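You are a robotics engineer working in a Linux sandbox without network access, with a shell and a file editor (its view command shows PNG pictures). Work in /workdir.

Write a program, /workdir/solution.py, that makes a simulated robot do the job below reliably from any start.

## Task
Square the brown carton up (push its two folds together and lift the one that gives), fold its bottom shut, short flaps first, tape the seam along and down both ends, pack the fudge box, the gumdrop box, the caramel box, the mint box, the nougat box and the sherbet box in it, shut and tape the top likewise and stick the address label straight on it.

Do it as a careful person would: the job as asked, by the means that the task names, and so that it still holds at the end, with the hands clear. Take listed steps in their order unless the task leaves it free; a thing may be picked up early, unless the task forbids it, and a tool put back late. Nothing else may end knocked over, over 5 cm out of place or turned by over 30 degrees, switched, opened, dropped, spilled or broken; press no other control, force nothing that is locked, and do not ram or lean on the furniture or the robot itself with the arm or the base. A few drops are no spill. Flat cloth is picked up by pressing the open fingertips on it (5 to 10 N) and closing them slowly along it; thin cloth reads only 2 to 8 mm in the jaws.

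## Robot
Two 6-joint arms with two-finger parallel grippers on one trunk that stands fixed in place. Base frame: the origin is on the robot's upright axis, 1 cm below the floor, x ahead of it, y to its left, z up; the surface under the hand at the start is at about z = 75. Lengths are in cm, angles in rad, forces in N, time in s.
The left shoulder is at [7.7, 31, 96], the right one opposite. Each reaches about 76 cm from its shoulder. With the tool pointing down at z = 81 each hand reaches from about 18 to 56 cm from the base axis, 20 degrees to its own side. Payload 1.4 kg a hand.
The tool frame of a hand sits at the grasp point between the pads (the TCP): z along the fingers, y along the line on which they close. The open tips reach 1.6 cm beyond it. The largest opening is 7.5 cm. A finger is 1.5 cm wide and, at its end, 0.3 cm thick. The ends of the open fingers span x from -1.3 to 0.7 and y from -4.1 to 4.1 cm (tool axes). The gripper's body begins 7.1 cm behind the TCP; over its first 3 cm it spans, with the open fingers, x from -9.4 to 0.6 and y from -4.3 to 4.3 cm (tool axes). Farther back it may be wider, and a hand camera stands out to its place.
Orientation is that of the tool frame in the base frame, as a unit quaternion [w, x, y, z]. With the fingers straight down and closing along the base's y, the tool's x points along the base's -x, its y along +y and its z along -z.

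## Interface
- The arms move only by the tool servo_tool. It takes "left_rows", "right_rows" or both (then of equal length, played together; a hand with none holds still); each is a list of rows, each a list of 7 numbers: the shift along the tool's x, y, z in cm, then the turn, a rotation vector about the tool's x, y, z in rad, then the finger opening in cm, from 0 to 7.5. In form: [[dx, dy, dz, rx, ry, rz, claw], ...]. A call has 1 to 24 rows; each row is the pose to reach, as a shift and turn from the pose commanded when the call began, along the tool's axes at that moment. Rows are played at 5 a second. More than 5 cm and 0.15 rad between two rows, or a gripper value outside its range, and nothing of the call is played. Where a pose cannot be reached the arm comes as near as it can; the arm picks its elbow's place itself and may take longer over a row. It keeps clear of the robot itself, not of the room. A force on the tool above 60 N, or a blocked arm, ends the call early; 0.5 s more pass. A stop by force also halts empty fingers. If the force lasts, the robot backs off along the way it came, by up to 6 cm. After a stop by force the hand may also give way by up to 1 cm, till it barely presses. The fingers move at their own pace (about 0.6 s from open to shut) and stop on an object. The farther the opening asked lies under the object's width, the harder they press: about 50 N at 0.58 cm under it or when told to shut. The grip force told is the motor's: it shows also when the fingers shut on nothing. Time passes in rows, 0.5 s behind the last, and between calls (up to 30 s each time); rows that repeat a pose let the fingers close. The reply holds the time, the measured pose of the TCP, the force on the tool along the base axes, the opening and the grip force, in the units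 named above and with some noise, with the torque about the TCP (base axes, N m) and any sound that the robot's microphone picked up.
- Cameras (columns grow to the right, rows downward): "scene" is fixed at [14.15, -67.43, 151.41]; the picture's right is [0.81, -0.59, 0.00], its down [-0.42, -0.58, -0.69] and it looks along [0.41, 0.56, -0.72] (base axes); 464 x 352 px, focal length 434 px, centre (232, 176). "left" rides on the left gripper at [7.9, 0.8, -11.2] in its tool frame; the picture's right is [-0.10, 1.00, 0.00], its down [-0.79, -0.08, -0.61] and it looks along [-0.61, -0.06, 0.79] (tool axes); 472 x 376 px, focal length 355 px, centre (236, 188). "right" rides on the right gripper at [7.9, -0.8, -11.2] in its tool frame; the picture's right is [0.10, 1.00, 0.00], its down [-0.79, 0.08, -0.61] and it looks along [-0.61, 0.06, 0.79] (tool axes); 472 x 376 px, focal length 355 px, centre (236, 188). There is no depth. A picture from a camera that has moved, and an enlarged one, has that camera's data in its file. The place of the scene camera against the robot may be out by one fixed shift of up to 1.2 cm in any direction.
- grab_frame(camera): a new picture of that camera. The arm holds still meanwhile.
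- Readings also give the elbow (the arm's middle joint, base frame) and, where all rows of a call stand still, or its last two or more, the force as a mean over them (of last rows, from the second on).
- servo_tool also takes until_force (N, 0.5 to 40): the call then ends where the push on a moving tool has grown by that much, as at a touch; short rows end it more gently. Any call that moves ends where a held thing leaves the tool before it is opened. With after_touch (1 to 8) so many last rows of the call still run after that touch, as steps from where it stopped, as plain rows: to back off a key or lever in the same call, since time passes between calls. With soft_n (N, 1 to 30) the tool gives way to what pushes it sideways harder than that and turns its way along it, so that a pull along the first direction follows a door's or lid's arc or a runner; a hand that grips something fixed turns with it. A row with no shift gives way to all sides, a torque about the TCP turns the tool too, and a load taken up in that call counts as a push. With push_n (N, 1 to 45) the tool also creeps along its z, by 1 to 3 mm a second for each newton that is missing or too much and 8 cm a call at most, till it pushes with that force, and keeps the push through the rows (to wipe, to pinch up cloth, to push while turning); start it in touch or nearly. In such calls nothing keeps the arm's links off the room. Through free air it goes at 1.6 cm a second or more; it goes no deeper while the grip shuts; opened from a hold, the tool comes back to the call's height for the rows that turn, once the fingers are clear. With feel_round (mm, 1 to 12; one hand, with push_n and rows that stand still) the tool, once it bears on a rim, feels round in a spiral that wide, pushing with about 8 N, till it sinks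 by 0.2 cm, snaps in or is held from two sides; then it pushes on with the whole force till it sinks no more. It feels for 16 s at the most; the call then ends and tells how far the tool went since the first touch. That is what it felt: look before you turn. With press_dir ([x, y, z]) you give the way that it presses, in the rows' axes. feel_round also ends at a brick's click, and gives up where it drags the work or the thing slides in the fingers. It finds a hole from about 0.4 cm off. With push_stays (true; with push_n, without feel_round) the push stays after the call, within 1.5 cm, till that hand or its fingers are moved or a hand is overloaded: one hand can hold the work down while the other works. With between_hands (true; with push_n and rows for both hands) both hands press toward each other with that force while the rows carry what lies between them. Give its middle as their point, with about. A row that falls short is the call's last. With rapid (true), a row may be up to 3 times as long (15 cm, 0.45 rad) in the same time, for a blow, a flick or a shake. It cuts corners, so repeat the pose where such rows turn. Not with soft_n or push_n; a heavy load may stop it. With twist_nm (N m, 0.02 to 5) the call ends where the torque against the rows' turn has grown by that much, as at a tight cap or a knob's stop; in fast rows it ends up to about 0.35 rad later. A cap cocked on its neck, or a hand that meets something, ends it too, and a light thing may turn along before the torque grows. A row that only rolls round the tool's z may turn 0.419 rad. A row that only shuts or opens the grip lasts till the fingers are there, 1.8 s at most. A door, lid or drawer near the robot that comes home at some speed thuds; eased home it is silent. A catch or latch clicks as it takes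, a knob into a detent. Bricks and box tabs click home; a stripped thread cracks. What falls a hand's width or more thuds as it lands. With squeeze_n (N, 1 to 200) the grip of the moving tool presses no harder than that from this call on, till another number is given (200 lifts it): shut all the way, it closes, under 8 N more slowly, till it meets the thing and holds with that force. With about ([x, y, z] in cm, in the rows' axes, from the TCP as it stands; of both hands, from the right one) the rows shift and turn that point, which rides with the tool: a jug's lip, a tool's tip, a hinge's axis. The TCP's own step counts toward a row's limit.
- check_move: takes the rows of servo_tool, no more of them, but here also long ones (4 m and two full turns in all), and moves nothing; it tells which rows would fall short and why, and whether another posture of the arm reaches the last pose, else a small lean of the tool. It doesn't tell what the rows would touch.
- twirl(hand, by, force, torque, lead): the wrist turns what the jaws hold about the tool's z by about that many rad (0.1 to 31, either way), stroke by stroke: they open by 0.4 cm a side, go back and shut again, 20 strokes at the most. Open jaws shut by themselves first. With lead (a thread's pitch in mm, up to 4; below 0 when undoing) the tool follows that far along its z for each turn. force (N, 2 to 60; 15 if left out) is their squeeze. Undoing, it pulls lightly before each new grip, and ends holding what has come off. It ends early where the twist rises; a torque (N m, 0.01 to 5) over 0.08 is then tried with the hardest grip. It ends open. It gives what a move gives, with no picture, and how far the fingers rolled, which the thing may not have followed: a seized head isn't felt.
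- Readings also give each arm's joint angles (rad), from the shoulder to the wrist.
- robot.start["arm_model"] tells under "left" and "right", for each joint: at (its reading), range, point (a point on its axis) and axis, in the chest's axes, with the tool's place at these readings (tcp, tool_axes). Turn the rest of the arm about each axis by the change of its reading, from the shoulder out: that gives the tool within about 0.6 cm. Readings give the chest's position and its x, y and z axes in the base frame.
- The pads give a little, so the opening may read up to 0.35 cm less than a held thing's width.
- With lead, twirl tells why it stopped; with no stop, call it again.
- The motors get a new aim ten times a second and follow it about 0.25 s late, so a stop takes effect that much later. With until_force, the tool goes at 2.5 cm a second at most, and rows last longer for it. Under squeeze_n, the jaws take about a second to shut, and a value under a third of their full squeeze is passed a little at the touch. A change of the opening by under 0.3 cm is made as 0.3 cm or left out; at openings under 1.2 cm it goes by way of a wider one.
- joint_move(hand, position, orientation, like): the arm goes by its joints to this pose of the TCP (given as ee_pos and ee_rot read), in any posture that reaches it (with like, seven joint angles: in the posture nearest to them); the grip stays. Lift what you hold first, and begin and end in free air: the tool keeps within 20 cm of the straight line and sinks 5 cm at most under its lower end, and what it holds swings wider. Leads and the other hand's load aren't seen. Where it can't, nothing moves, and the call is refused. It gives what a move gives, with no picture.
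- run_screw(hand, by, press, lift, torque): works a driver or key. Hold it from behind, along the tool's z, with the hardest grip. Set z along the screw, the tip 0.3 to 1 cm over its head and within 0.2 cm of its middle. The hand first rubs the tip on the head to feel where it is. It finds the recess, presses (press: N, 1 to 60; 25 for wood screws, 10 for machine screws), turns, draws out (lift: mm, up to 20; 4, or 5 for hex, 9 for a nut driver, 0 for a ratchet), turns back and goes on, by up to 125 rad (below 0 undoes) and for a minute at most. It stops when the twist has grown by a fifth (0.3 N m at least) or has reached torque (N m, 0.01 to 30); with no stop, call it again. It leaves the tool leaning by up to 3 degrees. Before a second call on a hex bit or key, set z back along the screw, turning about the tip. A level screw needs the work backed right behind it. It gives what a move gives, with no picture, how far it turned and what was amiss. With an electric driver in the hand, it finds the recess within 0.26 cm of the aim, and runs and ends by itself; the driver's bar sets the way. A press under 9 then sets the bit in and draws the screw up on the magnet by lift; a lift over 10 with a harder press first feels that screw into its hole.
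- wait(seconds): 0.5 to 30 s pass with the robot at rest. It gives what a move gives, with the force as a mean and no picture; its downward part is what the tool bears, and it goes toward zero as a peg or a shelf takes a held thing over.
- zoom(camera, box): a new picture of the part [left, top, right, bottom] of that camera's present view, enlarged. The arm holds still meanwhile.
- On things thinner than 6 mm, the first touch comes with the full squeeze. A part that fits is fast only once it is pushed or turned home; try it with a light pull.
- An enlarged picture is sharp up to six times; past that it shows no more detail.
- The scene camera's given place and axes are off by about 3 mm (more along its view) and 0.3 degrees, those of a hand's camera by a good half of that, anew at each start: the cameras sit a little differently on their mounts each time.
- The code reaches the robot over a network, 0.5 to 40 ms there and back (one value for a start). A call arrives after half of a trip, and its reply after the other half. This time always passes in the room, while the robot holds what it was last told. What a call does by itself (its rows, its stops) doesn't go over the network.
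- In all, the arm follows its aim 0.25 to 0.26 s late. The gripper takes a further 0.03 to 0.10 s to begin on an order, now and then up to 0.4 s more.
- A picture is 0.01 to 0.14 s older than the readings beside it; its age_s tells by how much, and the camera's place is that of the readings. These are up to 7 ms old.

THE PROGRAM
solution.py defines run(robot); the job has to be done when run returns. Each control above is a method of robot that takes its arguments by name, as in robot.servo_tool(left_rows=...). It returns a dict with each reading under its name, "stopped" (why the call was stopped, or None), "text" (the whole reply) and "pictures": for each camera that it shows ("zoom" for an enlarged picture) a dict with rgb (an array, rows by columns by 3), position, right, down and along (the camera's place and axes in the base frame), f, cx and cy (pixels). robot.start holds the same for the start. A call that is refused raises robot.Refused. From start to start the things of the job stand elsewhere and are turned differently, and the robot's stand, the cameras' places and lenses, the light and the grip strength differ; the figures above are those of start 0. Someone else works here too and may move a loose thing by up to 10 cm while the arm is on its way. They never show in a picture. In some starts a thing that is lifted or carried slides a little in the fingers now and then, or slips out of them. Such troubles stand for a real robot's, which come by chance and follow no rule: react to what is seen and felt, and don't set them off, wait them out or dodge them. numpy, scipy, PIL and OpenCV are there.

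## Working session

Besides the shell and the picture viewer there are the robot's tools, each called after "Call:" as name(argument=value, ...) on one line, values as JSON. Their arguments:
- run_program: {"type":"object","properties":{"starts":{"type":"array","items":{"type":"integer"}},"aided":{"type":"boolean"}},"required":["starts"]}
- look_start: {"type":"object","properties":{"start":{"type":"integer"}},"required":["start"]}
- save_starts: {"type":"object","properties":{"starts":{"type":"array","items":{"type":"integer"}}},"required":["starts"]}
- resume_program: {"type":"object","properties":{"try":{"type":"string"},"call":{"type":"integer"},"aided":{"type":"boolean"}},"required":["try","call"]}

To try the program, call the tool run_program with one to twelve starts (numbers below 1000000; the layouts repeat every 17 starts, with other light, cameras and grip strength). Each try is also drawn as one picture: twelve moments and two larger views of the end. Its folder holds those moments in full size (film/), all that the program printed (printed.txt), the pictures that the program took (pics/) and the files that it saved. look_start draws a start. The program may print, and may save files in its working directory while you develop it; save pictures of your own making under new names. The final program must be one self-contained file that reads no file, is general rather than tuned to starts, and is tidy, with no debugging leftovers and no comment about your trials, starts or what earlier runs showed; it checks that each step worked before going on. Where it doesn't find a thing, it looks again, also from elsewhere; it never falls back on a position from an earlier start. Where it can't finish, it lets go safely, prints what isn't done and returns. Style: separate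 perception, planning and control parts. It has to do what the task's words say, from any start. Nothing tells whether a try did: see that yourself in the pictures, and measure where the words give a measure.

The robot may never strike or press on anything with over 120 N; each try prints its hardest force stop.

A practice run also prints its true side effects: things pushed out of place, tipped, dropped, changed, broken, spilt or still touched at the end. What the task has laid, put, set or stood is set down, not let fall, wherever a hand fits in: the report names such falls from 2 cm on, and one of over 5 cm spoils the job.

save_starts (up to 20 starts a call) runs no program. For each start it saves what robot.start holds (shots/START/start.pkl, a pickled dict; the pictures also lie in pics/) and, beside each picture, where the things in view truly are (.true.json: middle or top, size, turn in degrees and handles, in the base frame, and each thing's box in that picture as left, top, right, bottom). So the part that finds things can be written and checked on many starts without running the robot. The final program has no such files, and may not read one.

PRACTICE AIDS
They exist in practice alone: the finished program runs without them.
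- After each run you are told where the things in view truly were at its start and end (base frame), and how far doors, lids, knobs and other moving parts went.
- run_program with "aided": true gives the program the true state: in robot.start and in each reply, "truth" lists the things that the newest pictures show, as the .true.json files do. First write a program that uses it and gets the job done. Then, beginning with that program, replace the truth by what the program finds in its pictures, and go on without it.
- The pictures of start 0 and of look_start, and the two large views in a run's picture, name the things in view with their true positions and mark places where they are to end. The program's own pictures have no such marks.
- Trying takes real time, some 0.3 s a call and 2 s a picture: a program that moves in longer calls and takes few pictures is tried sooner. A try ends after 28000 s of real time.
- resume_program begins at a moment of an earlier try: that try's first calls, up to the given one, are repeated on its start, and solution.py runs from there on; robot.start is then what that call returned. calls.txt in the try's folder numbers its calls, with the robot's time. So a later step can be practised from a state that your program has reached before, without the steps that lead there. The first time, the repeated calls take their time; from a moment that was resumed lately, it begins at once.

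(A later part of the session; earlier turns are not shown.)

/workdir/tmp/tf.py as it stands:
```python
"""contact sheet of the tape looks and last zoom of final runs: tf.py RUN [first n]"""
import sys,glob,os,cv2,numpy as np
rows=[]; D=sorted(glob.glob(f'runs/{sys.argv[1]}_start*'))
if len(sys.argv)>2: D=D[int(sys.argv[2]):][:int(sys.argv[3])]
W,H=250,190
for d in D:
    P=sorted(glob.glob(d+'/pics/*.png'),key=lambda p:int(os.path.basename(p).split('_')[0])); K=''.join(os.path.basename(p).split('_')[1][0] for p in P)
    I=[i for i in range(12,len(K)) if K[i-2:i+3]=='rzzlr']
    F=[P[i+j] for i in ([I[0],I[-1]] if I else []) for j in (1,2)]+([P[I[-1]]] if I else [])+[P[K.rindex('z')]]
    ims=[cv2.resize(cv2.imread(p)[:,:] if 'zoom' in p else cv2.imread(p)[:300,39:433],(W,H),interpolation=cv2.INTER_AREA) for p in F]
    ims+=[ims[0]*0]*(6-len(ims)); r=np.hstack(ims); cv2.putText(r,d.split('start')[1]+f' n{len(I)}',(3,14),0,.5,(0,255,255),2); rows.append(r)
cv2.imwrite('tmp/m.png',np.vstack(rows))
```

Call:
run_program(starts=[263,265,266,267,268,269,270,271,272,273,274,275])

```text
start 263: the program ran to its end; ended at 2553 s after 1447 calls; force stops 0; side effects: none; picture: runs/134_start263/film.png
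truly, at the start (base frame, cm): brown carton middle [37.6, -18.5, 75.0], turned -105.0 degrees; fudge box middle [23.4, 3.3, 76.7], turned 134.0 degrees; brown carton inside top [33.3, -17.4, 83.7], turned -105.0 degrees; gumdrop box middle [29.7, 22.9, 76.4], turned -74.0 degrees; caramel box middle [46.5, 6.9, 76.6], turned 166.0 degrees; mint box middle [59.2, -0.8, 76.0], turned 99.0 degrees; nougat box middle [60.5, -10.2, 76.4], turned -6.0 degrees; sherbet box middle [32.9, 12.5, 76.5], turned 89.0 degrees; address label middle [58.2, -50.6, 82.4], turned -132.0 degrees; brown carton left wall middle [38.5, -15.1, 75.7], turned to 2.0 degrees (shut 90.0, open 0.0); brown carton front bottom flap middle [28.5, -16.1, 75.0], turned to 0.0 degrees (shut 90.0, open 0.0); brown carton left bottom flap middle [29.8, -12.8, 75.7], turned to 0.0 degrees (shut 90.0, open 0.0); brown carton back wall middle [33.1, -34.9, 76.0], turned to 178.0 degrees (shut 90.0, open 0.0); brown carton back bottom flap middle [24.1, -32.5, 76.0], turned to 0.0 degrees (shut 90.0, open 0.0); brown carton front top flap middle [46.6, -21.0, 75.0], turned to 0.0 degrees (shut 90.0, open 0.0); brown carton left top flap middle [47.2, -17.5, 75.7], turned to 0.0 degrees (shut 90.0, open 0.0)
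truly, at the end (base frame, cm): brown carton middle [49.7, 0.1, 80.1], turned -38.0 degrees; address label middle [42.4, -10.2, 85.3], turned -126.0 degrees
truly, parts that move: brown carton left wall turns from 90 (shut) to 0 (open) degrees: 2 at the start, 2 to 109.1 on the way, 88.6 at the end; brown carton front bottom flap turns from 90 (shut) to 0 (open) degrees: 0 at the start, -2.3 to 90.4 on the way, 90 at the end; brown carton left bottom flap turns from 90 (shut) to 0 (open) degrees: 0 at the start, -0.7 to 158.7 on the way, 89.7 at the end; brown carton back wall turns from 90 (shut) to 0 (open) degrees: 178 at the start, 45 to 178 on the way, 91.4 at the end; brown carton back bottom flap turns from 90 (shut) to 0 (open) degrees: 0 at the start, -22.4 to 90.5 on the way, 90 at the end; brown carton front top flap turns from 90 (shut) to 0 (open) degrees: 0 at the start, -17.1 to 90.4 on the way, 89.6 at the end; brown carton left top flap turns from 90 (shut) to 0 (open) degrees: 0 at the start, -14.2 to 156.9 on the way, 94.1 at the end; brown carton right bottom flap turns from 90 (shut) to 0 (open) degrees: -0 at the start, -0.1 to 160.7 on the way, 89.7 at the end
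Trying again: a move was cut short (stopped in row 2 (left hand): the held thing left the tool; the commanded pose is now the measured one)
The carton is packed, taped and labelled.

start 265: the program ran to its end; ended at 2300 s after 1310 calls; force stops 1, the hardest at 60 N; side effects: none; picture: runs/134_start265/film.png
truly, at the start (base frame, cm): brown carton middle [49.7, -12.1, 75.1], turned -115.0 degrees; fudge box middle [37.3, 8.0, 76.7], turned 7.0 degrees; brown carton inside top [45.6, -10.2, 83.8], turned -115.0 degrees; gumdrop box middle [36.5, 21.6, 76.4], turned 91.0 degrees; caramel box middle [63.6, 17.1, 76.6], turned -15.0 degrees; mint box middle [58.9, 7.8, 76.1], turned 107.0 degrees; nougat box middle [70.7, -17.5, 76.4], turned -102.0 degrees; sherbet box middle [52.7, 21.5, 76.5], turned -107.0 degrees; address label middle [70.2, -50.8, 82.5], turned -69.0 degrees; brown carton back bottom flap middle [33.9, -23.5, 76.1], turned to 0.0 degrees (shut 90.0, open 0.0); brown carton back wall middle [42.4, -27.5, 76.1], turned to 178.0 degrees (shut 90.0, open 0.0); brown carton front bottom flap middle [41.2, -8.1, 75.1], turned to 0.0 degrees (shut 90.0, open 0.0); brown carton left bottom flap middle [43.0, -5.1, 75.8], turned to 0.0 degrees (shut 90.0, open 0.0); brown carton left wall middle [51.1, -9.0, 75.8], turned to 2.0 degrees (shut 90.0, open 0.0); brown carton back top flap middle [50.9, -31.5, 76.1], turned to 0.0 degrees (shut 90.0, open 0.0); brown carton front top flap middle [58.1, -16.1, 75.1], turned to 0.0 degrees (shut 90.0, open 0.0)
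truly, at the end (base frame, cm): brown carton middle [51.3, -1.0, 80.2], turned -36.0 degrees; address label middle [44.9, -11.6, 85.5], turned 56.0 degrees
truly, parts that move: brown carton back bottom flap turns from 90 (shut) to 0 (open) degrees: 0 at the start, -20.7 to 90.6 on the way, 90 at the end; brown carton back wall turns from 90 (shut) to 0 (open) degrees: 178 at the start, 45 to 178 on the way, 91.1 at the end; brown carton front bottom flap turns from 90 (shut) to 0 (open) degrees: 0 at the start, -3.8 to 90.5 on the way, 90 at the end; brown carton left bottom flap turns from 90 (shut) to 0 (open) degrees: 0 at the start, -0.9 to 161.7 on the way, 89.7 at the end; brown carton left wall turns from 90 (shut) to 0 (open) degrees: 2 at the start, 2 to 107.8 on the way, 88.9 at the end; brown carton back top flap turns from 90 (shut) to 0 (open) degrees: 0 at the start, -20.2 to 90.3 on the way, 90.3 at the end; brown carton front top flap turns from 90 (shut) to 0 (open) degrees: 0 at the start, -20.1 to 90.4 on the way, 89.8 at the end; brown carton left top flap turns from 90 (shut) to 0 (open) degrees: 0 at the start, -34.3 to 158.7 on the way, 94.8 at the end
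Trying again: the gumdrop box has been moved
Trying again: a move was cut short (stopped in row 1 (right hand): the force on the tool passed its limit at 60 N (the readings are from after the stop); the commanded pose is now the measured one)
The carton is packed, taped and labelled.

start 266: the program ran to its end; ended at 2255 s after 1283 calls; force stops 0; side effects: none; picture: runs/134_start266/film.png
truly, at the start (base frame, cm): brown carton middle [30.4, -11.6, 74.4], turned -94.0 degrees; fudge box middle [28.5, 24.2, 75.8], turned 90.0 degrees; brown carton inside top [25.9, -11.3, 83.1], turned -94.0 degrees; gumdrop box middle [47.1, 22.3, 75.6], turned -13.0 degrees; caramel box middle [51.7, -19.5, 75.7], turned 85.0 degrees; mint box middle [56.7, 6.0, 75.3], turned -159.0 degrees; nougat box middle [55.8, 17.9, 75.6], turned 116.0 degrees; sherbet box middle [56.7, -3.8, 75.6], turned -142.0 degrees; address label middle [45.9, -48.3, 81.7], turned -94.0 degrees; brown carton front top flap middle [39.7, -12.3, 74.4], turned to 0.0 degrees (shut 90.0, open 0.0); brown carton left top flap middle [39.6, -8.7, 75.1], turned to 0.0 degrees (shut 90.0, open 0.0); brown carton back top flap middle [38.6, -29.2, 75.4], turned to 0.0 degrees (shut 90.0, open 0.0); brown carton left wall middle [30.6, -8.1, 75.1], turned to 2.0 degrees (shut 90.0, open 0.0); brown carton back wall middle [29.2, -28.6, 75.4], turned to 178.0 degrees (shut 90.0, open 0.0); brown carton left bottom flap middle [21.6, -7.5, 75.1], turned to 0.0 degrees (shut 90.0, open 0.0); brown carton back bottom flap middle [19.9, -27.9, 75.4], turned to 0.0 degrees (shut 90.0, open 0.0)
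truly, at the end (base frame, cm): brown carton middle [50.4, -2.4, 79.5], turned -42.0 degrees; address label middle [48.0, -6.2, 84.7], turned 47.0 degrees
truly, parts that move: brown carton front top flap turns from 90 (shut) to 0 (open) degrees: 0 at the start, -19.1 to 90.3 on the way, 90 at the end; brown carton left top flap turns from 90 (shut) to 0 (open) degrees: 0 at the start, -34.1 to 150.4 on the way, 90.1 at the end; brown carton back top flap turns from 90 (shut) to 0 (open) degrees: 0 at the start, -0.1 to 90.3 on the way, 90 at the end; brown carton left wall turns from 90 (shut) to 0 (open) degrees: 2 at the start, 2 to 107.1 on the way, 88.8 at the end; brown carton back wall turns from 90 (shut) to 0 (open) degrees: 178 at the start, 45 to 178 on the way, 91.2 at the end; brown carton left bottom flap turns from 90 (shut) to 0 (open) degrees: 0 at the start, 0 to 156.7 on the way, 89.7 at the end; brown carton back bottom flap turns from 90 (shut) to 0 (open) degrees: 0 at the start, -23.8 to 90.5 on the way, 90 at the end; brown carton right bottom flap turns from 90 (shut) to 0 (open) degrees: -0 at the start, -0.4 to 156.5 on the way, 89.7 at the end
Trying again: the mint box has been moved
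The carton is packed, taped and labelled.

start 267: the program ran to its end; ended at 2310 s after 1295 calls; force stops 0; side effects: none; picture: runs/134_start267/film.png
truly, at the start (base frame, cm): brown carton middle [34.1, -14.7, 74.4], turned -96.0 degrees; fudge box middle [34.0, 10.4, 75.9], turned 105.0 degrees; brown carton inside top [29.7, -14.2, 83.1], turned -96.0 degrees; gumdrop box middle [49.0, 21.6, 75.6], turned -122.0 degrees; caramel box middle [59.3, -8.4, 75.8], turned -159.0 degrees; mint box middle [60.1, 9.9, 75.3], turned -52.0 degrees; nougat box middle [27.5, 20.9, 75.6], turned 156.0 degrees; sherbet box middle [51.2, 4.9, 75.7], turned 179.0 degrees; address label middle [48.0, -51.9, 81.7], turned -96.0 degrees; brown carton left wall middle [34.5, -11.2, 75.1], turned to 2.0 degrees (shut 90.0, open 0.0); brown carton front top flap middle [43.5, -15.7, 74.4], turned to 0.0 degrees (shut 90.0, open 0.0); brown carton back wall middle [32.2, -31.5, 75.4], turned to 178.0 degrees (shut 90.0, open 0.0); brown carton front bottom flap middle [24.8, -13.6, 74.4], turned to 0.0 degrees (shut 90.0, open 0.0); brown carton left top flap middle [43.5, -12.2, 75.1], turned to 0.0 degrees (shut 90.0, open 0.0); brown carton left bottom flap middle [25.6, -10.2, 75.1], turned to 0.0 degrees (shut 90.0, open 0.0); brown carton back top flap middle [41.5, -32.6, 75.4], turned to 0.0 degrees (shut 90.0, open 0.0)
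truly, at the end (base frame, cm): brown carton middle [48.7, -0.9, 79.4], turned -37.0 degrees; address label middle [41.2, -11.2, 84.7], turned 54.0 degrees
truly, parts that move: brown carton left wall turns from 90 (shut) to 0 (open) degrees: 2 at the start, 2 to 134.7 on the way, 88.6 at the end; brown carton front top flap turns from 90 (shut) to 0 (open) degrees: 0 at the start, -19.9 to 90.3 on the way, 89.7 at the end; brown carton back wall turns from 90 (shut) to 0 (open) degrees: 178 at the start, 45 to 178 on the way, 91.4 at the end; brown carton front bottom flap turns from 90 (shut) to 0 (open) degrees: 0 at the start, -3.2 to 90.4 on the way, 90 at the end; brown carton left top flap turns from 90 (shut) to 0 (open) degrees: 0 at the start, -34.1 to 149.7 on the way, 90 at the end; brown carton left bottom flap turns from 90 (shut) to 0 (open) degrees: 0 at the start, -0.1 to 158.2 on the way, 89.7 at the end; brown carton back top flap turns from 90 (shut) to 0 (open) degrees: 0 at the start, -0.1 to 90.3 on the way, 90.2 at the end; brown carton back bottom flap turns from 90 (shut) to 0 (open) degrees: 0 at the start, -22.9 to 90.5 on the way, 90 at the end
The carton is packed, taped and labelled.

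start 268: the program ran to its end; ended at 2198 s after 1204 calls; force stops 0; side effects: none; picture: runs/134_start268/film.png
truly, at the start (base frame, cm): brown carton middle [40.6, -4.5, 73.3], turned -95.0 degrees; fudge box middle [58.2, 25.0, 74.7], turned 73.0 degrees; brown carton inside top [36.2, -4.1, 81.9], turned -95.0 degrees; gumdrop box middle [30.4, 27.7, 74.4], turned 49.0 degrees; caramel box middle [35.7, 16.3, 74.6], turned -63.0 degrees; mint box middle [46.1, 28.1, 74.2], turned 93.0 degrees; nougat box middle [65.1, 12.2, 74.4], turned 136.0 degrees; sherbet box middle [58.8, -7.6, 74.5], turned -169.0 degrees; address label middle [55.5, -41.4, 80.6], turned -95.0 degrees; red tape gun middle [38.4, -53.0, 76.0], turned 5.0 degrees; brown carton left bottom flap middle [32.0, -0.2, 74.0], turned to 0.0 degrees (shut 90.0, open 0.0); brown carton left wall middle [40.9, -1.0, 74.0], turned to 2.0 degrees (shut 90.0, open 0.0); brown carton right bottom flap middle [29.9, -24.1, 73.6], turned to -0.0 degrees (shut 90.0, open 0.0); brown carton front bottom flap middle [31.3, -3.7, 73.3], turned to 0.0 degrees (shut 90.0, open 0.0); brown carton right wall middle [38.9, -24.9, 73.6], turned to 2.0 degrees (shut 90.0, open 0.0); brown carton back bottom flap middle [29.8, -20.6, 74.2], turned to 0.0 degrees (shut 90.0, open 0.0)
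truly, at the end (base frame, cm): address label middle [43.2, -9.7, 83.6], turned 52.0 degrees
truly, parts that move: brown carton left bottom flap turns from 90 (shut) to 0 (open) degrees: 0 at the start, -0.2 to 160.2 on the way, 89.7 at the end; brown carton left wall turns from 90 (shut) to 0 (open) degrees: 2 at the start, 2 to 107.7 on the way, 89.1 at the end; brown carton right bottom flap turns from 90 (shut) to 0 (open) degrees: -0 at the start, -0.1 to 157.2 on the way, 89.7 at the end; brown carton front bottom flap turns from 90 (shut) to 0 (open) degrees: 0 at the start, -21.8 to 90.6 on the way, 90 at the end; brown carton right wall turns from 90 (shut) to 0 (open) degrees: 2 at the start, 2 to 135 on the way, 89.1 at the end; brown carton back bottom flap turns from 90 (shut) to 0 (open) degrees: 0 at the start, -22.9 to 90.5 on the way, 90 at the end; brown carton back wall turns from 90 (shut) to 0 (open) degrees: 178 at the start, 45 to 178 on the way, 90.9 at the end; brown carton right top flap turns from 90 (shut) to 0 (open) degrees: -0 at the start, -0.1 to 96.2 on the way, 90 at the end
The carton is packed, taped and labelled.

start 269: the program ran to its end; ended at 2303 s after 1228 calls; force stops 0; side effects: none; picture: runs/134_start269/film.png
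truly, at the start (base frame, cm): brown carton middle [48.8, -2.9, 74.6], turned -87.0 degrees; fudge box middle [53.2, 22.4, 76.0], turned -127.0 degrees; brown carton inside top [44.4, -3.1, 83.3], turned -87.0 degrees; gumdrop box middle [42.6, 36.7, 75.8], turned -137.0 degrees; caramel box middle [61.4, 36.7, 76.0], turned -79.0 degrees; mint box middle [39.3, 25.2, 75.5], turned -94.0 degrees; nougat box middle [67.9, 14.8, 75.8], turned -3.0 degrees; sherbet box middle [72.3, 2.1, 75.9], turned -174.0 degrees; address label middle [68.4, -37.6, 82.0], turned -87.0 degrees; brown carton front bottom flap middle [39.4, -3.3, 74.6], turned to 0.0 degrees (shut 90.0, open 0.0); brown carton left bottom flap middle [39.7, 0.2, 75.3], turned to 0.0 degrees (shut 90.0, open 0.0); brown carton back bottom flap middle [40.2, -20.3, 75.6], turned to 0.0 degrees (shut 90.0, open 0.0); brown carton left wall middle [48.7, 0.6, 75.3], turned to 2.0 degrees (shut 90.0, open 0.0); brown carton back wall middle [49.6, -19.9, 75.6], turned to 178.0 degrees (shut 90.0, open 0.0); brown carton left top flap middle [57.6, 1.0, 75.3], turned to 0.0 degrees (shut 90.0, open 0.0); brown carton front top flap middle [58.2, -2.5, 74.6], turned to 0.0 degrees (shut 90.0, open 0.0)
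truly, at the end (base frame, cm): brown carton middle [53.0, -3.4, 79.7], turned -40.0 degrees; address label middle [45.7, -13.7, 84.9], turned 50.0 degrees
truly, parts that move: brown carton front bottom flap turns from 90 (shut) to 0 (open) degrees: 0 at the start, -3.4 to 90.5 on the way, 90 at the end; brown carton left bottom flap turns from 90 (shut) to 0 (open) degrees: 0 at the start, 0 to 159.7 on the way, 89.7 at the end; brown carton back bottom flap turns from 90 (shut) to 0 (open) degrees: 0 at the start, -21.5 to 90.4 on the way, 90 at the end; brown carton left wall turns from 90 (shut) to 0 (open) degrees: 2 at the start, 2 to 133.3 on the way, 88.8 at the end; brown carton back wall turns from 90 (shut) to 0 (open) degrees: 178 at the start, 45 to 178 on the way, 91.2 at the end; brown carton left top flap turns from 90 (shut) to 0 (open) degrees: 0 at the start, -33.4 to 148.3 on the way, 90 at the end; brown carton front top flap turns from 90 (shut) to 0 (open) degrees: 0 at the start, -19.7 to 90.3 on the way, 89.6 at the end; brown carton back top flap turns from 90 (shut) to 0 (open) degrees: 0 at the start, -0.7 to 90.3 on the way, 90.3 at the end
The carton is packed, taped and labelled.

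start 270: the program ran to its end; ended at 1994 s after 1076 calls; force stops 0; side effects: none; picture: runs/134_start270/film.png
truly, at the start (base frame, cm): brown carton middle [33.2, 3.5, 74.8], turned -82.0 degrees; fudge box middle [32.3, 29.4, 76.3], turned -21.0 degrees; brown carton inside top [28.8, 2.9, 83.4], turned -82.0 degrees; gumdrop box middle [52.6, 30.8, 76.0], turned 96.0 degrees; caramel box middle [68.1, 30.2, 76.2], turned -135.0 degrees; mint box middle [42.2, 23.6, 75.7], turned -89.0 degrees; nougat box middle [39.2, 41.5, 76.0], turned 2.0 degrees; sherbet box middle [62.8, -7.2, 76.1], turned -81.0 degrees; address label middle [59.9, -27.2, 82.1], turned -75.0 degrees; brown carton back bottom flap middle [26.3, -14.7, 75.7], turned to 0.0 degrees (shut 90.0, open 0.0); brown carton front bottom flap middle [23.9, 2.2, 74.8], turned to 0.0 degrees (shut 90.0, open 0.0); brown carton back wall middle [35.6, -13.3, 75.7], turned to 178.0 degrees (shut 90.0, open 0.0); brown carton left bottom flap middle [23.8, 5.7, 75.4], turned to 0.0 degrees (shut 90.0, open 0.0); brown carton left wall middle [32.7, 7.0, 75.4], turned to 2.0 degrees (shut 90.0, open 0.0); brown carton left top flap middle [41.6, 8.2, 75.4], turned to 0.0 degrees (shut 90.0, open 0.0); brown carton back top flap middle [44.9, -12.0, 75.7], turned to 0.0 degrees (shut 90.0, open 0.0)
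truly, at the end (base frame, cm): brown carton middle [49.6, 5.9, 79.8], turned -36.0 degrees; address label middle [46.8, 2.0, 85.1], turned -127.0 degrees
truly, parts that move: brown carton back bottom flap turns from 90 (shut) to 0 (open) degrees: 0 at the start, -24.4 to 90.6 on the way, 90 at the end; brown carton front bottom flap turns from 90 (shut) to 0 (open) degrees: 0 at the start, -21.8 to 90.4 on the way, 90 at the end; brown carton back wall turns from 90 (shut) to 0 (open) degrees: 178 at the start, 45 to 178 on the way, 91.2 at the end; brown carton left bottom flap turns from 90 (shut) to 0 (open) degrees: 0 at the start, 0 to 158.5 on the way, 89.7 at the end; brown carton left wall turns from 90 (shut) to 0 (open) degrees: 2 at the start, 2 to 108.1 on the way, 88.8 at the end; brown carton left top flap turns from 90 (shut) to 0 (open) degrees: 0 at the start, -33.9 to 147.6 on the way, 89.8 at the end; brown carton back top flap turns from 90 (shut) to 0 (open) degrees: 0 at the start, -1.6 to 90.3 on the way, 90.1 at the end; brown carton front top flap turns from 90 (shut) to 0 (open) degrees: 0 at the start, -22 to 90.3 on the way, 90.1 at the end
The carton is packed, taped and labelled.

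start 271: the program ran to its end; ended at 2155 s after 1212 calls; force stops 0; side effects: none; picture: runs/134_start271/film.png
truly, at the start (base frame, cm): brown carton middle [40.2, -1.2, 73.9], turned -80.0 degrees; fudge box middle [34.8, 20.0, 75.5], turned -2.0 degrees; brown carton inside top [35.8, -1.9, 82.6], turned -80.0 degrees; gumdrop box middle [50.8, 34.1, 75.2], turned -110.0 degrees; caramel box middle [60.0, 11.3, 75.4], turned -106.0 degrees; mint box middle [45.3, 17.8, 74.9], turned -117.0 degrees; nougat box middle [57.4, 23.6, 75.2], turned -157.0 degrees; sherbet box middle [64.0, -6.2, 75.3], turned 159.0 degrees; address label middle [65.3, -45.4, 81.3], turned -66.0 degrees; brown carton back bottom flap middle [33.9, -19.5, 74.9], turned to 0.0 degrees (shut 90.0, open 0.0); brown carton front bottom flap middle [31.0, -2.8, 73.9], turned to 0.0 degrees (shut 90.0, open 0.0); brown carton left bottom flap middle [30.8, 0.8, 74.6], turned to 0.0 degrees (shut 90.0, open 0.0); brown carton back wall middle [43.1, -17.9, 74.9], turned to 178.0 degrees (shut 90.0, open 0.0); brown carton left wall middle [39.6, 2.3, 74.6], turned to 2.0 degrees (shut 90.0, open 0.0); brown carton back top flap middle [52.4, -16.3, 74.9], turned to 0.0 degrees (shut 90.0, open 0.0); brown carton front top flap middle [49.5, 0.4, 73.9], turned to 0.0 degrees (shut 90.0, open 0.0)
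truly, at the end (base frame, cm): brown carton middle [49.9, 0.6, 79.0], turned -36.0 degrees; address label middle [42.6, -9.8, 84.2], turned 55.0 degrees
truly, parts that move: brown carton back bottom flap turns from 90 (shut) to 0 (open) degrees: 0 at the start, -21.3 to 90.6 on the way, 90 at the end; brown carton front bottom flap turns from 90 (shut) to 0 (open) degrees: 0 at the start, -20.8 to 90.5 on the way, 90 at the end; brown carton left bottom flap turns from 90 (shut) to 0 (open) degrees: 0 at the start, -0.7 to 161.3 on the way, 89.7 at the end; brown carton back wall turns from 90 (shut) to 0 (open) degrees: 178 at the start, 45 to 178 on the way, 91.3 at the end; brown carton left wall turns from 90 (shut) to 0 (open) degrees: 2 at the start, 2 to 108.5 on the way, 88.7 at the end; brown carton back top flap turns from 90 (shut) to 0 (open) degrees: 0 at the start, -0.1 to 90.3 on the way, 90.3 at the end; brown carton front top flap turns from 90 (shut) to 0 (open) degrees: 0 at the start, -21.4 to 90.4 on the way, 89.7 at the end; brown carton left top flap turns from 90 (shut) to 0 (open) degrees: 0 at the start, -34.2 to 156 on the way, 93.2 at the end
The carton is packed, taped and labelled.

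start 272: the program ran to its end; ended at 2446 s after 1339 calls; force stops 0; side effects: none; picture: runs/134_start272/film.png
truly, at the start (base frame, cm): brown carton middle [47.1, -13.5, 75.1], turned -98.0 degrees; fudge box middle [38.7, 12.8, 76.7], turned -3.0 degrees; brown carton inside top [42.6, -12.9, 83.8], turned -98.0 degrees; gumdrop box middle [43.8, 29.8, 76.4], turned -14.0 degrees; caramel box middle [67.9, 15.6, 76.6], turned -75.0 degrees; mint box middle [53.1, 19.8, 76.1], turned 42.0 degrees; nougat box middle [74.0, -3.4, 76.4], turned -162.0 degrees; sherbet box middle [66.1, 30.1, 76.5], turned 49.0 degrees; address label middle [63.0, -40.9, 82.5], turned -94.0 degrees; brown carton front bottom flap middle [37.8, -12.2, 75.1], turned to 0.0 degrees (shut 90.0, open 0.0); brown carton left bottom flap middle [38.6, -8.8, 75.8], turned to 0.0 degrees (shut 90.0, open 0.0); brown carton back bottom flap middle [35.5, -29.1, 76.1], turned to 0.0 degrees (shut 90.0, open 0.0); brown carton left wall middle [47.5, -10.0, 75.8], turned to 2.0 degrees (shut 90.0, open 0.0); brown carton back wall middle [44.8, -30.3, 76.1], turned to 178.0 degrees (shut 90.0, open 0.0); brown carton left top flap middle [56.4, -11.2, 75.8], turned to 0.0 degrees (shut 90.0, open 0.0); brown carton front top flap middle [56.4, -14.7, 75.1], turned to 0.0 degrees (shut 90.0, open 0.0)
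truly, at the end (base frame, cm): brown carton middle [50.4, -0.5, 80.2], turned -33.0 degrees; address label middle [43.5, -10.8, 85.5], turned 58.0 degrees
truly, parts that move: brown carton front bottom flap turns from 90 (shut) to 0 (open) degrees: 0 at the start, -3.2 to 90.4 on the way, 90 at the end; brown carton left bottom flap turns from 90 (shut) to 0 (open) degrees: 0 at the start, -0.9 to 161.3 on the way, 89.7 at the end; brown carton back bottom flap turns from 90 (shut) to 0 (open) degrees: 0 at the start, -20.3 to 90.7 on the way, 90 at the end; brown carton left wall turns from 90 (shut) to 0 (open) degrees: 2 at the start, 2 to 111.1 on the way, 88.7 at the end; brown carton back wall turns from 90 (shut) to 0 (open) degrees: 178 at the start, 45 to 178 on the way, 91.3 at the end; brown carton left top flap turns from 90 (shut) to 0 (open) degrees: 0 at the start, -34.1 to 162 on the way, 96.8 at the end; brown carton front top flap turns from 90 (shut) to 0 (open) degrees: 0 at the start, -22.3 to 90.4 on the way, 89.7 at the end; brown carton right bottom flap turns from 90 (shut) to 0 (open) degrees: -0 at the start, -0.2 to 159.6 on the way, 89.7 at the end
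Trying again: the fingers do not catch the nougat box
The carton is packed, taped and labelled.

start 273: the program ran to its end; ended at 2461 s after 1357 calls; force stops 0; side effects: none; picture: runs/134_start273/film.png
truly, at the start (base frame, cm): brown carton middle [46.5, -4.1, 74.3], turned -95.0 degrees; fudge box middle [42.2, 34.6, 75.9], turned 44.0 degrees; brown carton inside top [42.1, -3.7, 83.0], turned -95.0 degrees; gumdrop box middle [64.3, 24.8, 75.6], turned 28.0 degrees; caramel box middle [53.7, 21.0, 75.8], turned -161.0 degrees; mint box middle [40.2, 19.8, 75.3], turned 95.0 degrees; nougat box middle [65.6, -2.1, 75.6], turned 171.0 degrees; sherbet box middle [74.4, 9.6, 75.7], turned -69.0 degrees; address label middle [61.4, -41.0, 81.7], turned -95.0 degrees; brown carton front bottom flap middle [37.2, -3.3, 74.3], turned to 0.0 degrees (shut 90.0, open 0.0); brown carton left bottom flap middle [37.8, 0.2, 75.0], turned to 0.0 degrees (shut 90.0, open 0.0); brown carton back bottom flap middle [35.7, -20.2, 75.3], turned to 0.0 degrees (shut 90.0, open 0.0); brown carton right bottom flap middle [35.8, -23.7, 74.6], turned to -0.0 degrees (shut 90.0, open 0.0); brown carton left wall middle [46.8, -0.6, 75.0], turned to 2.0 degrees (shut 90.0, open 0.0); brown carton back wall middle [45.0, -21.0, 75.3], turned to 178.0 degrees (shut 90.0, open 0.0); brown carton right wall middle [44.7, -24.5, 74.6], turned to 2.0 degrees (shut 90.0, open 0.0)
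truly, at the end (base frame, cm): brown carton middle [50.3, -0.3, 79.4], turned -35.0 degrees; address label middle [43.5, -10.9, 84.7], turned 57.0 degrees
truly, parts that move: brown carton front bottom flap turns from 90 (shut) to 0 (open) degrees: 0 at the start, -21.4 to 90.5 on the way, 90 at the end; brown carton left bottom flap turns from 90 (shut) to 0 (open) degrees: 0 at the start, 0 to 161.9 on the way, 89.7 at the end; brown carton back bottom flap turns from 90 (shut) to 0 (open) degrees: 0 at the start, -20.8 to 90.4 on the way, 90 at the end; brown carton right bottom flap turns from 90 (shut) to 0 (open) degrees: -0 at the start, -0.1 to 156.1 on the way, 89.7 at the end; brown carton left wall turns from 90 (shut) to 0 (open) degrees: 2 at the start, 2 to 133.7 on the way, 88.4 at the end; brown carton back wall turns from 90 (shut) to 0 (open) degrees: 178 at the start, 45 to 178 on the way, 91.6 at the end; brown carton right wall turns from 90 (shut) to 0 (open) degrees: 2 at the start, 2 to 135 on the way, 88.4 at the end; brown carton left top flap turns from 90 (shut) to 0 (open) degrees: 0 at the start, -33.5 to 153 on the way, 91.6 at the end
Trying again: the nougat box has been moved
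The carton is packed, taped and labelled.

start 274: the program ran to its end; ended at 2207 s after 1272 calls; force stops 0; side effects: none; picture: runs/134_start274/film.png
truly, at the start (base frame, cm): brown carton middle [34.9, -5.5, 74.8], turned -104.0 degrees; fudge box middle [19.7, 23.2, 76.3], turned -119.0 degrees; brown carton inside top [30.6, -4.4, 83.5], turned -104.0 degrees; gumdrop box middle [36.8, 18.5, 76.0], turned 158.0 degrees; caramel box middle [48.8, 10.9, 76.2], turned -96.0 degrees; mint box middle [46.9, 25.0, 75.7], turned -162.0 degrees; nougat box middle [25.4, 38.9, 76.0], turned -77.0 degrees; sherbet box middle [44.4, 35.3, 76.1], turned 137.0 degrees; address label middle [54.3, -30.1, 82.1], turned -94.0 degrees; brown carton left bottom flap middle [27.0, 0.1, 75.5], turned to 0.0 degrees (shut 90.0, open 0.0); brown carton front bottom flap middle [25.8, -3.2, 74.8], turned to 0.0 degrees (shut 90.0, open 0.0); brown carton left wall middle [35.8, -2.1, 75.5], turned to 2.0 degrees (shut 90.0, open 0.0); brown carton back bottom flap middle [21.7, -19.7, 75.8], turned to 0.0 degrees (shut 90.0, open 0.0); brown carton left top flap middle [44.5, -4.3, 75.5], turned to 0.0 degrees (shut 90.0, open 0.0); brown carton front top flap middle [44.0, -7.8, 74.8], turned to 0.0 degrees (shut 90.0, open 0.0); brown carton back wall middle [30.8, -21.9, 75.8], turned to 178.0 degrees (shut 90.0, open 0.0)
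truly, at the end (base frame, cm): brown carton middle [49.0, 5.5, 79.8], turned -33.0 degrees; address label middle [42.8, -4.9, 85.1], turned -123.0 degrees
truly, parts that move: brown carton left bottom flap turns from 90 (shut) to 0 (open) degrees: 0 at the start, 0 to 159.3 on the way, 89.7 at the end; brown carton front bottom flap turns from 90 (shut) to 0 (open) degrees: 0 at the start, -20.6 to 90.6 on the way, 90 at the end; brown carton left wall turns from 90 (shut) to 0 (open) degrees: 2 at the start, 2 to 105.8 on the way, 89.8 at the end; brown carton back bottom flap turns from 90 (shut) to 0 (open) degrees: 0 at the start, -23.5 to 90.6 on the way, 90 at the end; brown carton left top flap turns from 90 (shut) to 0 (open) degrees: 0 at the start, -34.7 to 155.5 on the way, 93.2 at the end; brown carton front top flap turns from 90 (shut) to 0 (open) degrees: 0 at the start, -14.9 to 90.5 on the way, 89.7 at the end; brown carton back wall turns from 90 (shut) to 0 (open) degrees: 178 at the start, 45 to 178 on the way, 90.2 at the end; brown carton back top flap turns from 90 (shut) to 0 (open) degrees: 0 at the start, 0 to 90.3 on the way, 90.3 at the end
Trying again: the tape gun has been moved
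The carton is packed, taped and labelled.

start 275: the program ran to its end; ended at 2157 s after 1224 calls; force stops 0; side effects: none; picture: runs/134_start275/film.png
truly, at the start (base frame, cm): brown carton middle [49.7, 18.0, 75.0], turned -86.0 degrees; fudge box middle [40.7, 34.8, 76.5], turned 86.0 degrees; brown carton inside top [45.2, 17.6, 83.7], turned -86.0 degrees; gumdrop box middle [27.9, 14.9, 76.2], turned -171.0 degrees; caramel box middle [46.1, 46.8, 76.4], turned -153.0 degrees; mint box middle [56.2, 37.7, 75.9], turned 46.0 degrees; nougat box middle [30.0, 36.3, 76.2], turned -84.0 degrees; sherbet box middle [57.1, 48.2, 76.3], turned -173.0 degrees; address label middle [69.7, -22.1, 82.3], turned -104.0 degrees; brown carton back bottom flap middle [41.6, 0.3, 76.0], turned to 0.0 degrees (shut 90.0, open 0.0); brown carton right bottom flap middle [42.2, -3.1, 75.3], turned to -0.0 degrees (shut 90.0, open 0.0); brown carton front bottom flap middle [40.3, 17.3, 75.0], turned to 0.0 degrees (shut 90.0, open 0.0); brown carton left bottom flap middle [40.4, 20.8, 75.7], turned to 0.0 degrees (shut 90.0, open 0.0); brown carton back wall middle [50.9, 1.0, 76.0], turned to 178.0 degrees (shut 90.0, open 0.0); brown carton right wall middle [51.2, -2.5, 75.3], turned to 2.0 degrees (shut 90.0, open 0.0); brown carton left wall middle [49.4, 21.5, 75.7], turned to 2.0 degrees (shut 90.0, open 0.0)
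truly, at the end (base frame, cm): brown carton middle [46.5, -1.9, 80.0], turned -44.0 degrees; address label middle [43.5, -5.9, 85.3], turned -135.0 degrees
truly, parts that move: brown carton back bottom flap turns from 90 (shut) to 0 (open) degrees: 0 at the start, -22.8 to 90.5 on the way, 90 at the end; brown carton right bottom flap turns from 90 (shut) to 0 (open) degrees: -0 at the start, -0 to 156.6 on the way, 89.7 at the end; brown carton front bottom flap turns from 90 (shut) to 0 (open) degrees: 0 at the start, -4.2 to 90.4 on the way, 90 at the end; brown carton left bottom flap turns from 90 (shut) to 0 (open) degrees: 0 at the start, 0 to 159.9 on the way, 89.7 at the end; brown carton back wall turns from 90 (shut) to 0 (open) degrees: 178 at the start, 45 to 178 on the way, 91.1 at the end; brown carton right wall turns from 90 (shut) to 0 (open) degrees: 2 at the start, 2 to 135 on the way, 88.9 at the end; brown carton left wall turns from 90 (shut) to 0 (open) degrees: 2 at the start, 2 to 108.2 on the way, 88.9 at the end; brown carton left top flap turns from 90 (shut) to 0 (open) degrees: 0 at the start, -33.8 to 148.9 on the way, 89.8 at the end
Trying again: a move was cut short (stopped in row 8 (right hand): the held thing left the tool; the commanded pose is now the measured one)
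Trying again: there is no way to bring the label onto the carton
The carton is packed, taped and labelled.
```

```bash
cd /workdir && export PYTHONPATH=$PYTHONPATH:.:tmp OMP_NUM_THREADS=1 OPENBLAS_NUM_THREADS=1; python tmp/tf.py 134 0 6; cp tmp/m.png tmp/m1.png; python tmp/tf.py 134 6 6; cp tmp/m.png tmp/m2.png; python - <<'E'
import glob,cv2,numpy as np
ims=[]
for d in sorted(glob.glob('runs/134_start*')):
    im=cv2.imread(sorted(glob.glob(d+'/film/*.png'))[-1]); cols=np.where(im.max((0,2))>8)[0]; im=cv2.resize(im[:,cols[0]:cols[-1]],(380,290),interpolation=cv2.INTER_AREA)
    cv2.putText(im,d[-3:],(3,16),0,.6,(0,255,255),2); ims.append(im)
cv2.imwrite('tmp/m3.png',np.vstack([np.hstack(ims[i:i+4]) for i in (0,4,8)]))
E
cmp solution.py tmp/final_134.py && echo same
```

```text
same
```

View /workdir/tmp/m1.png

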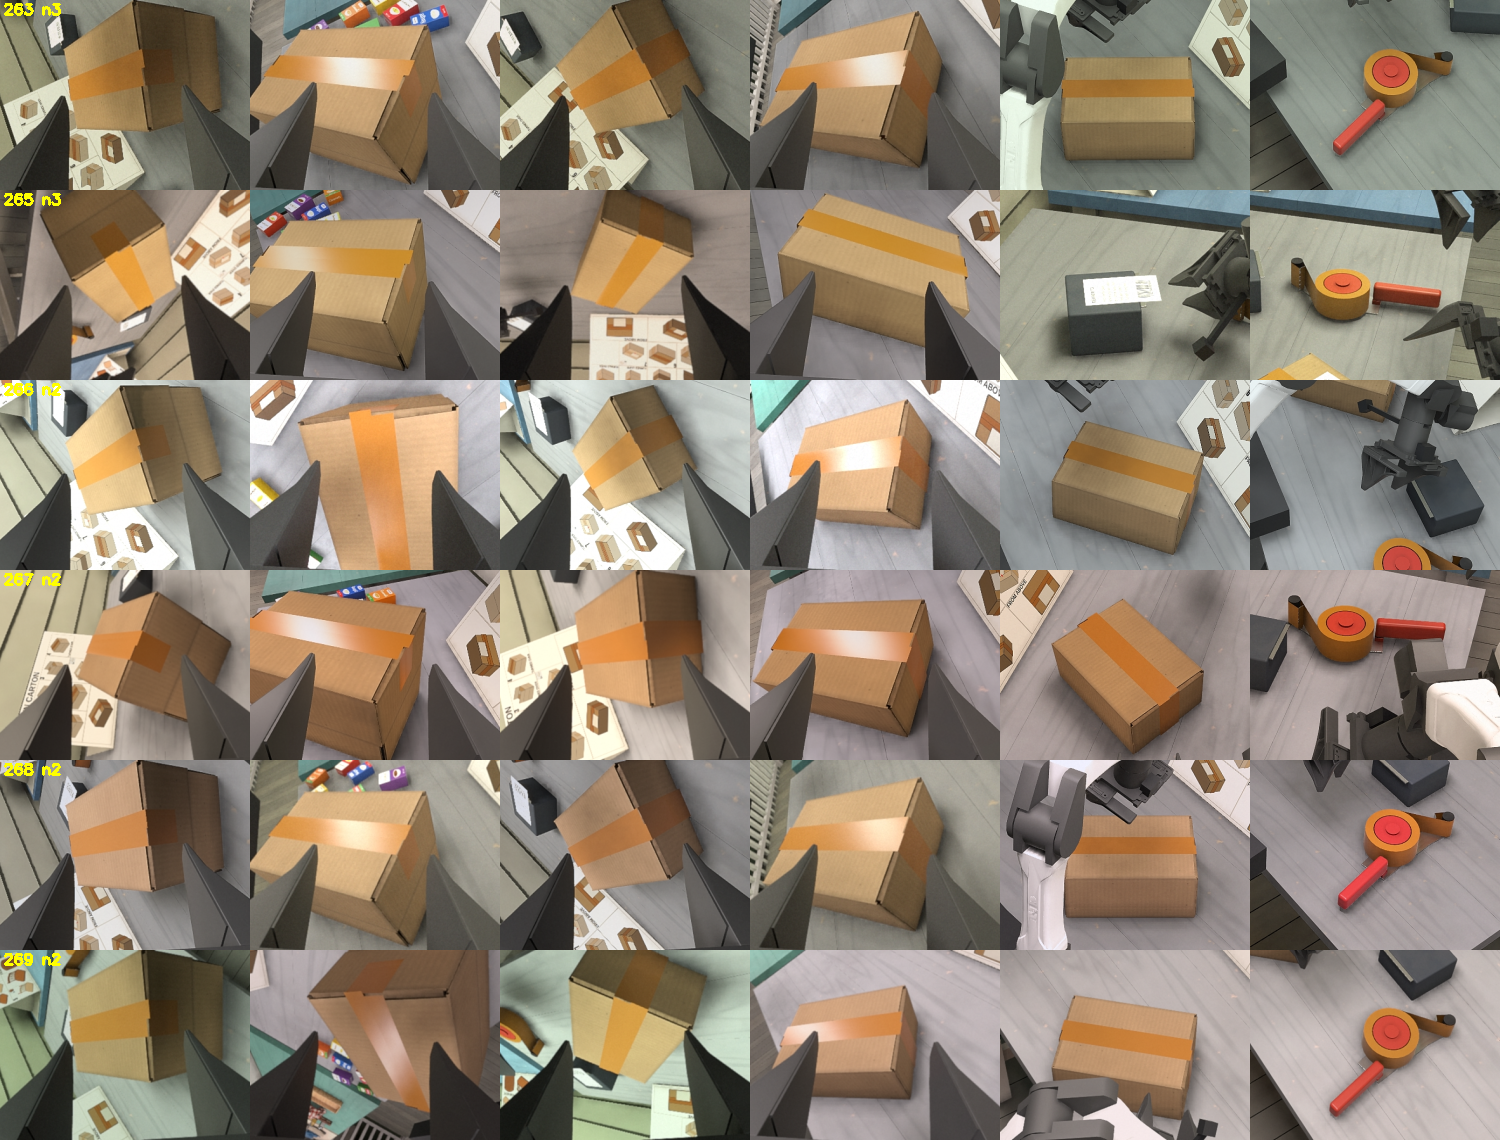

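View /workdir/tmp/m2.png

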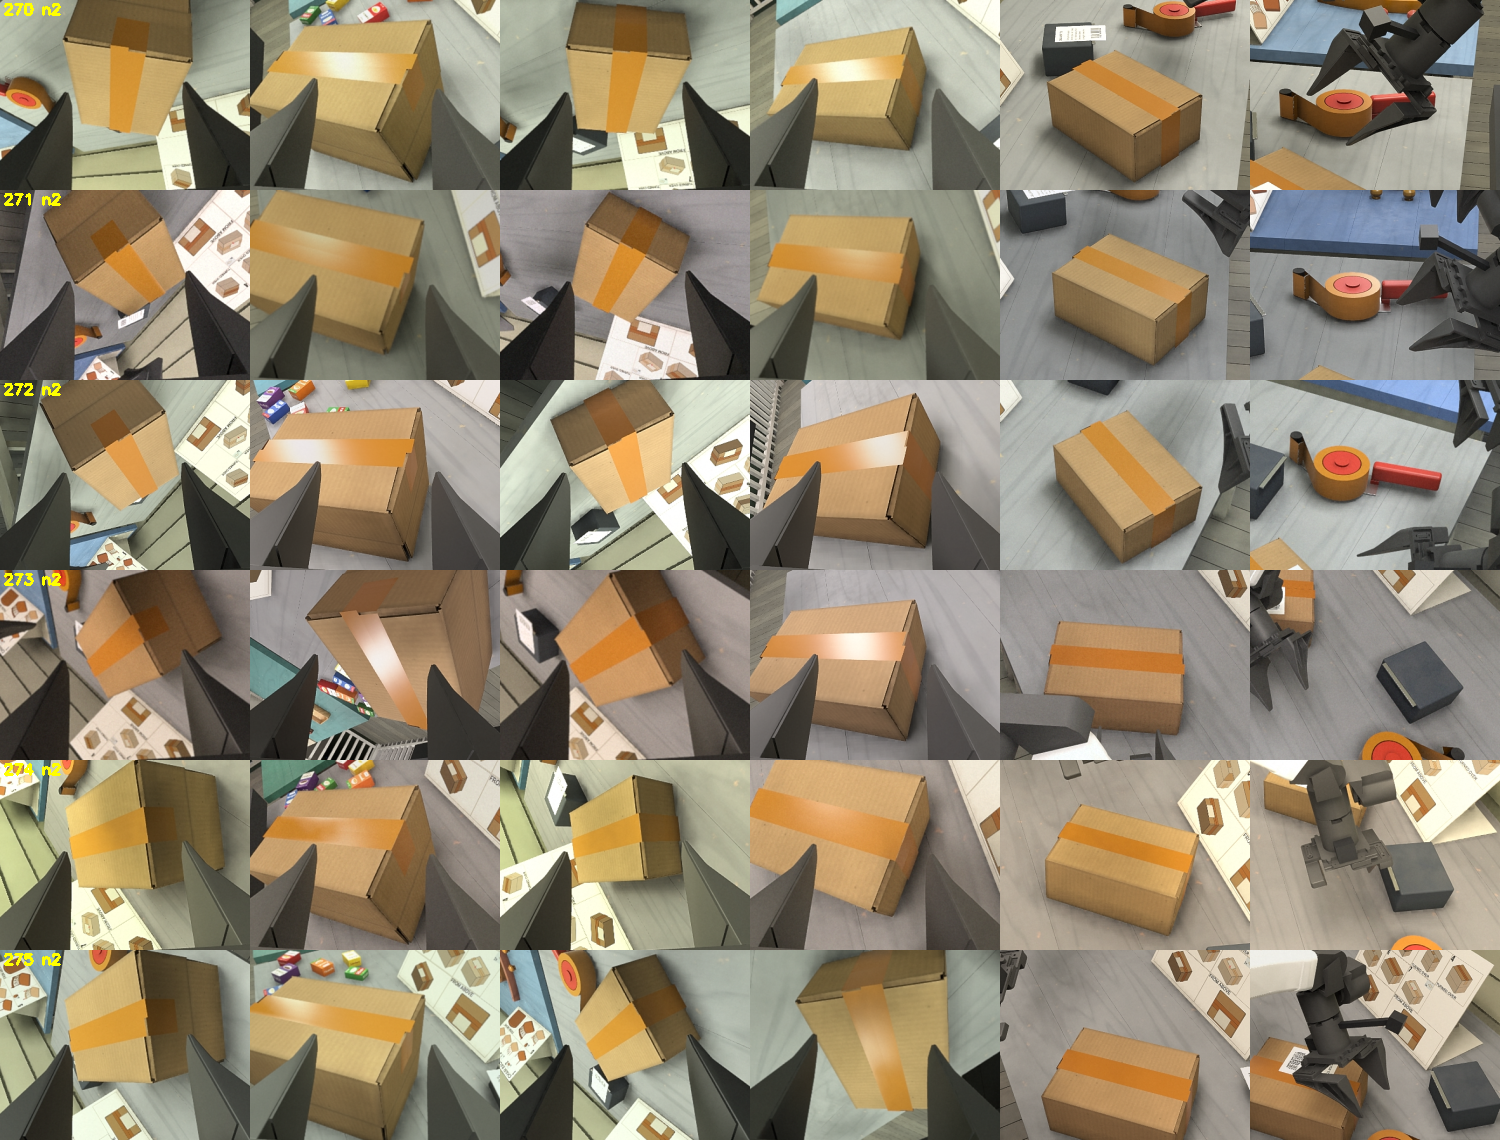

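View /workdir/tmp/m3.png

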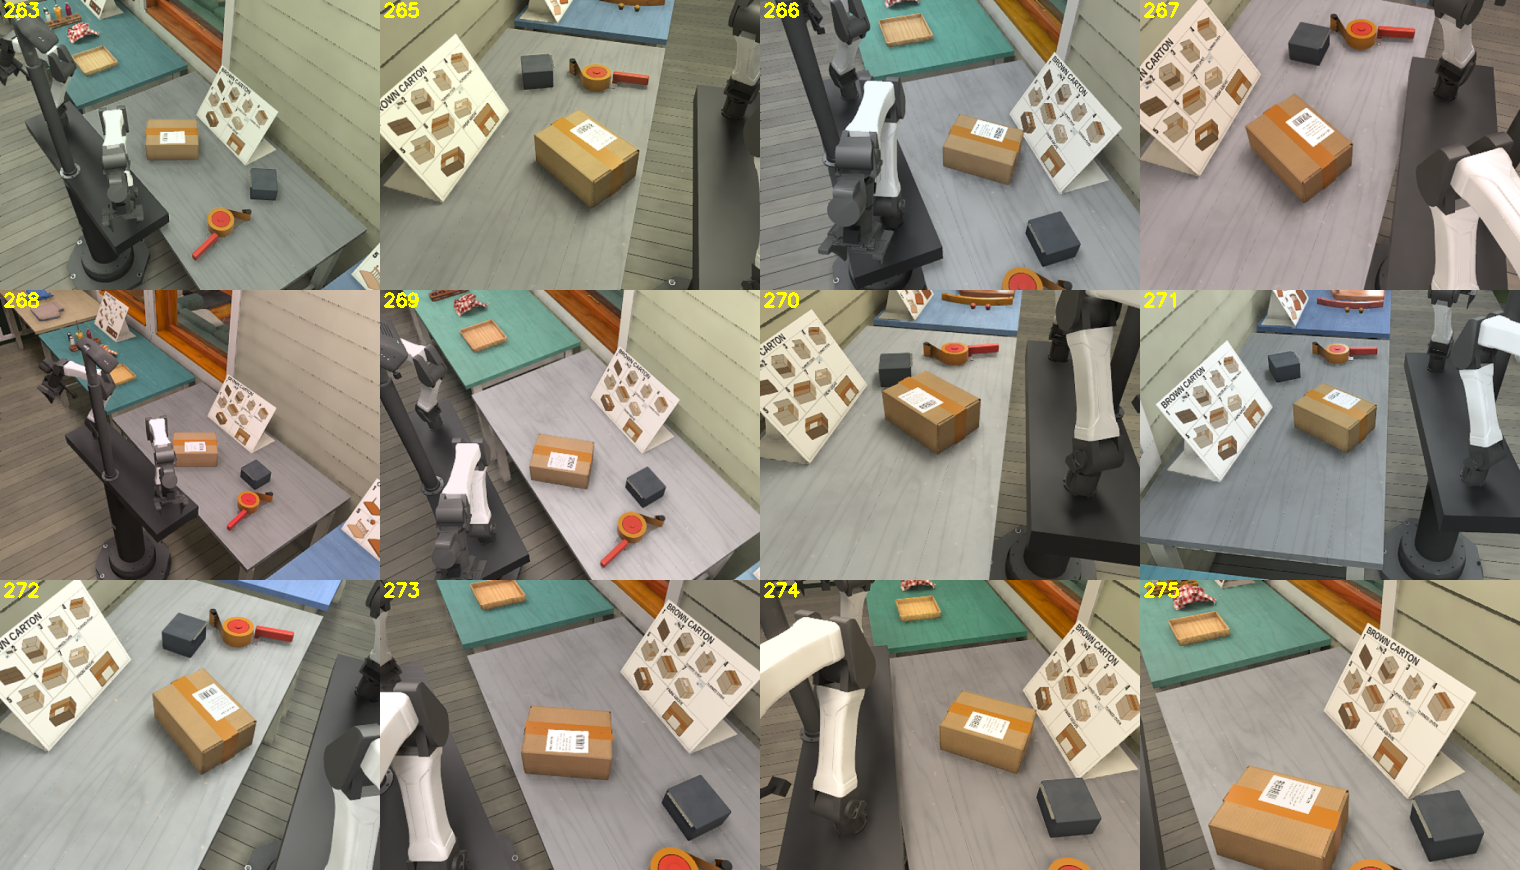

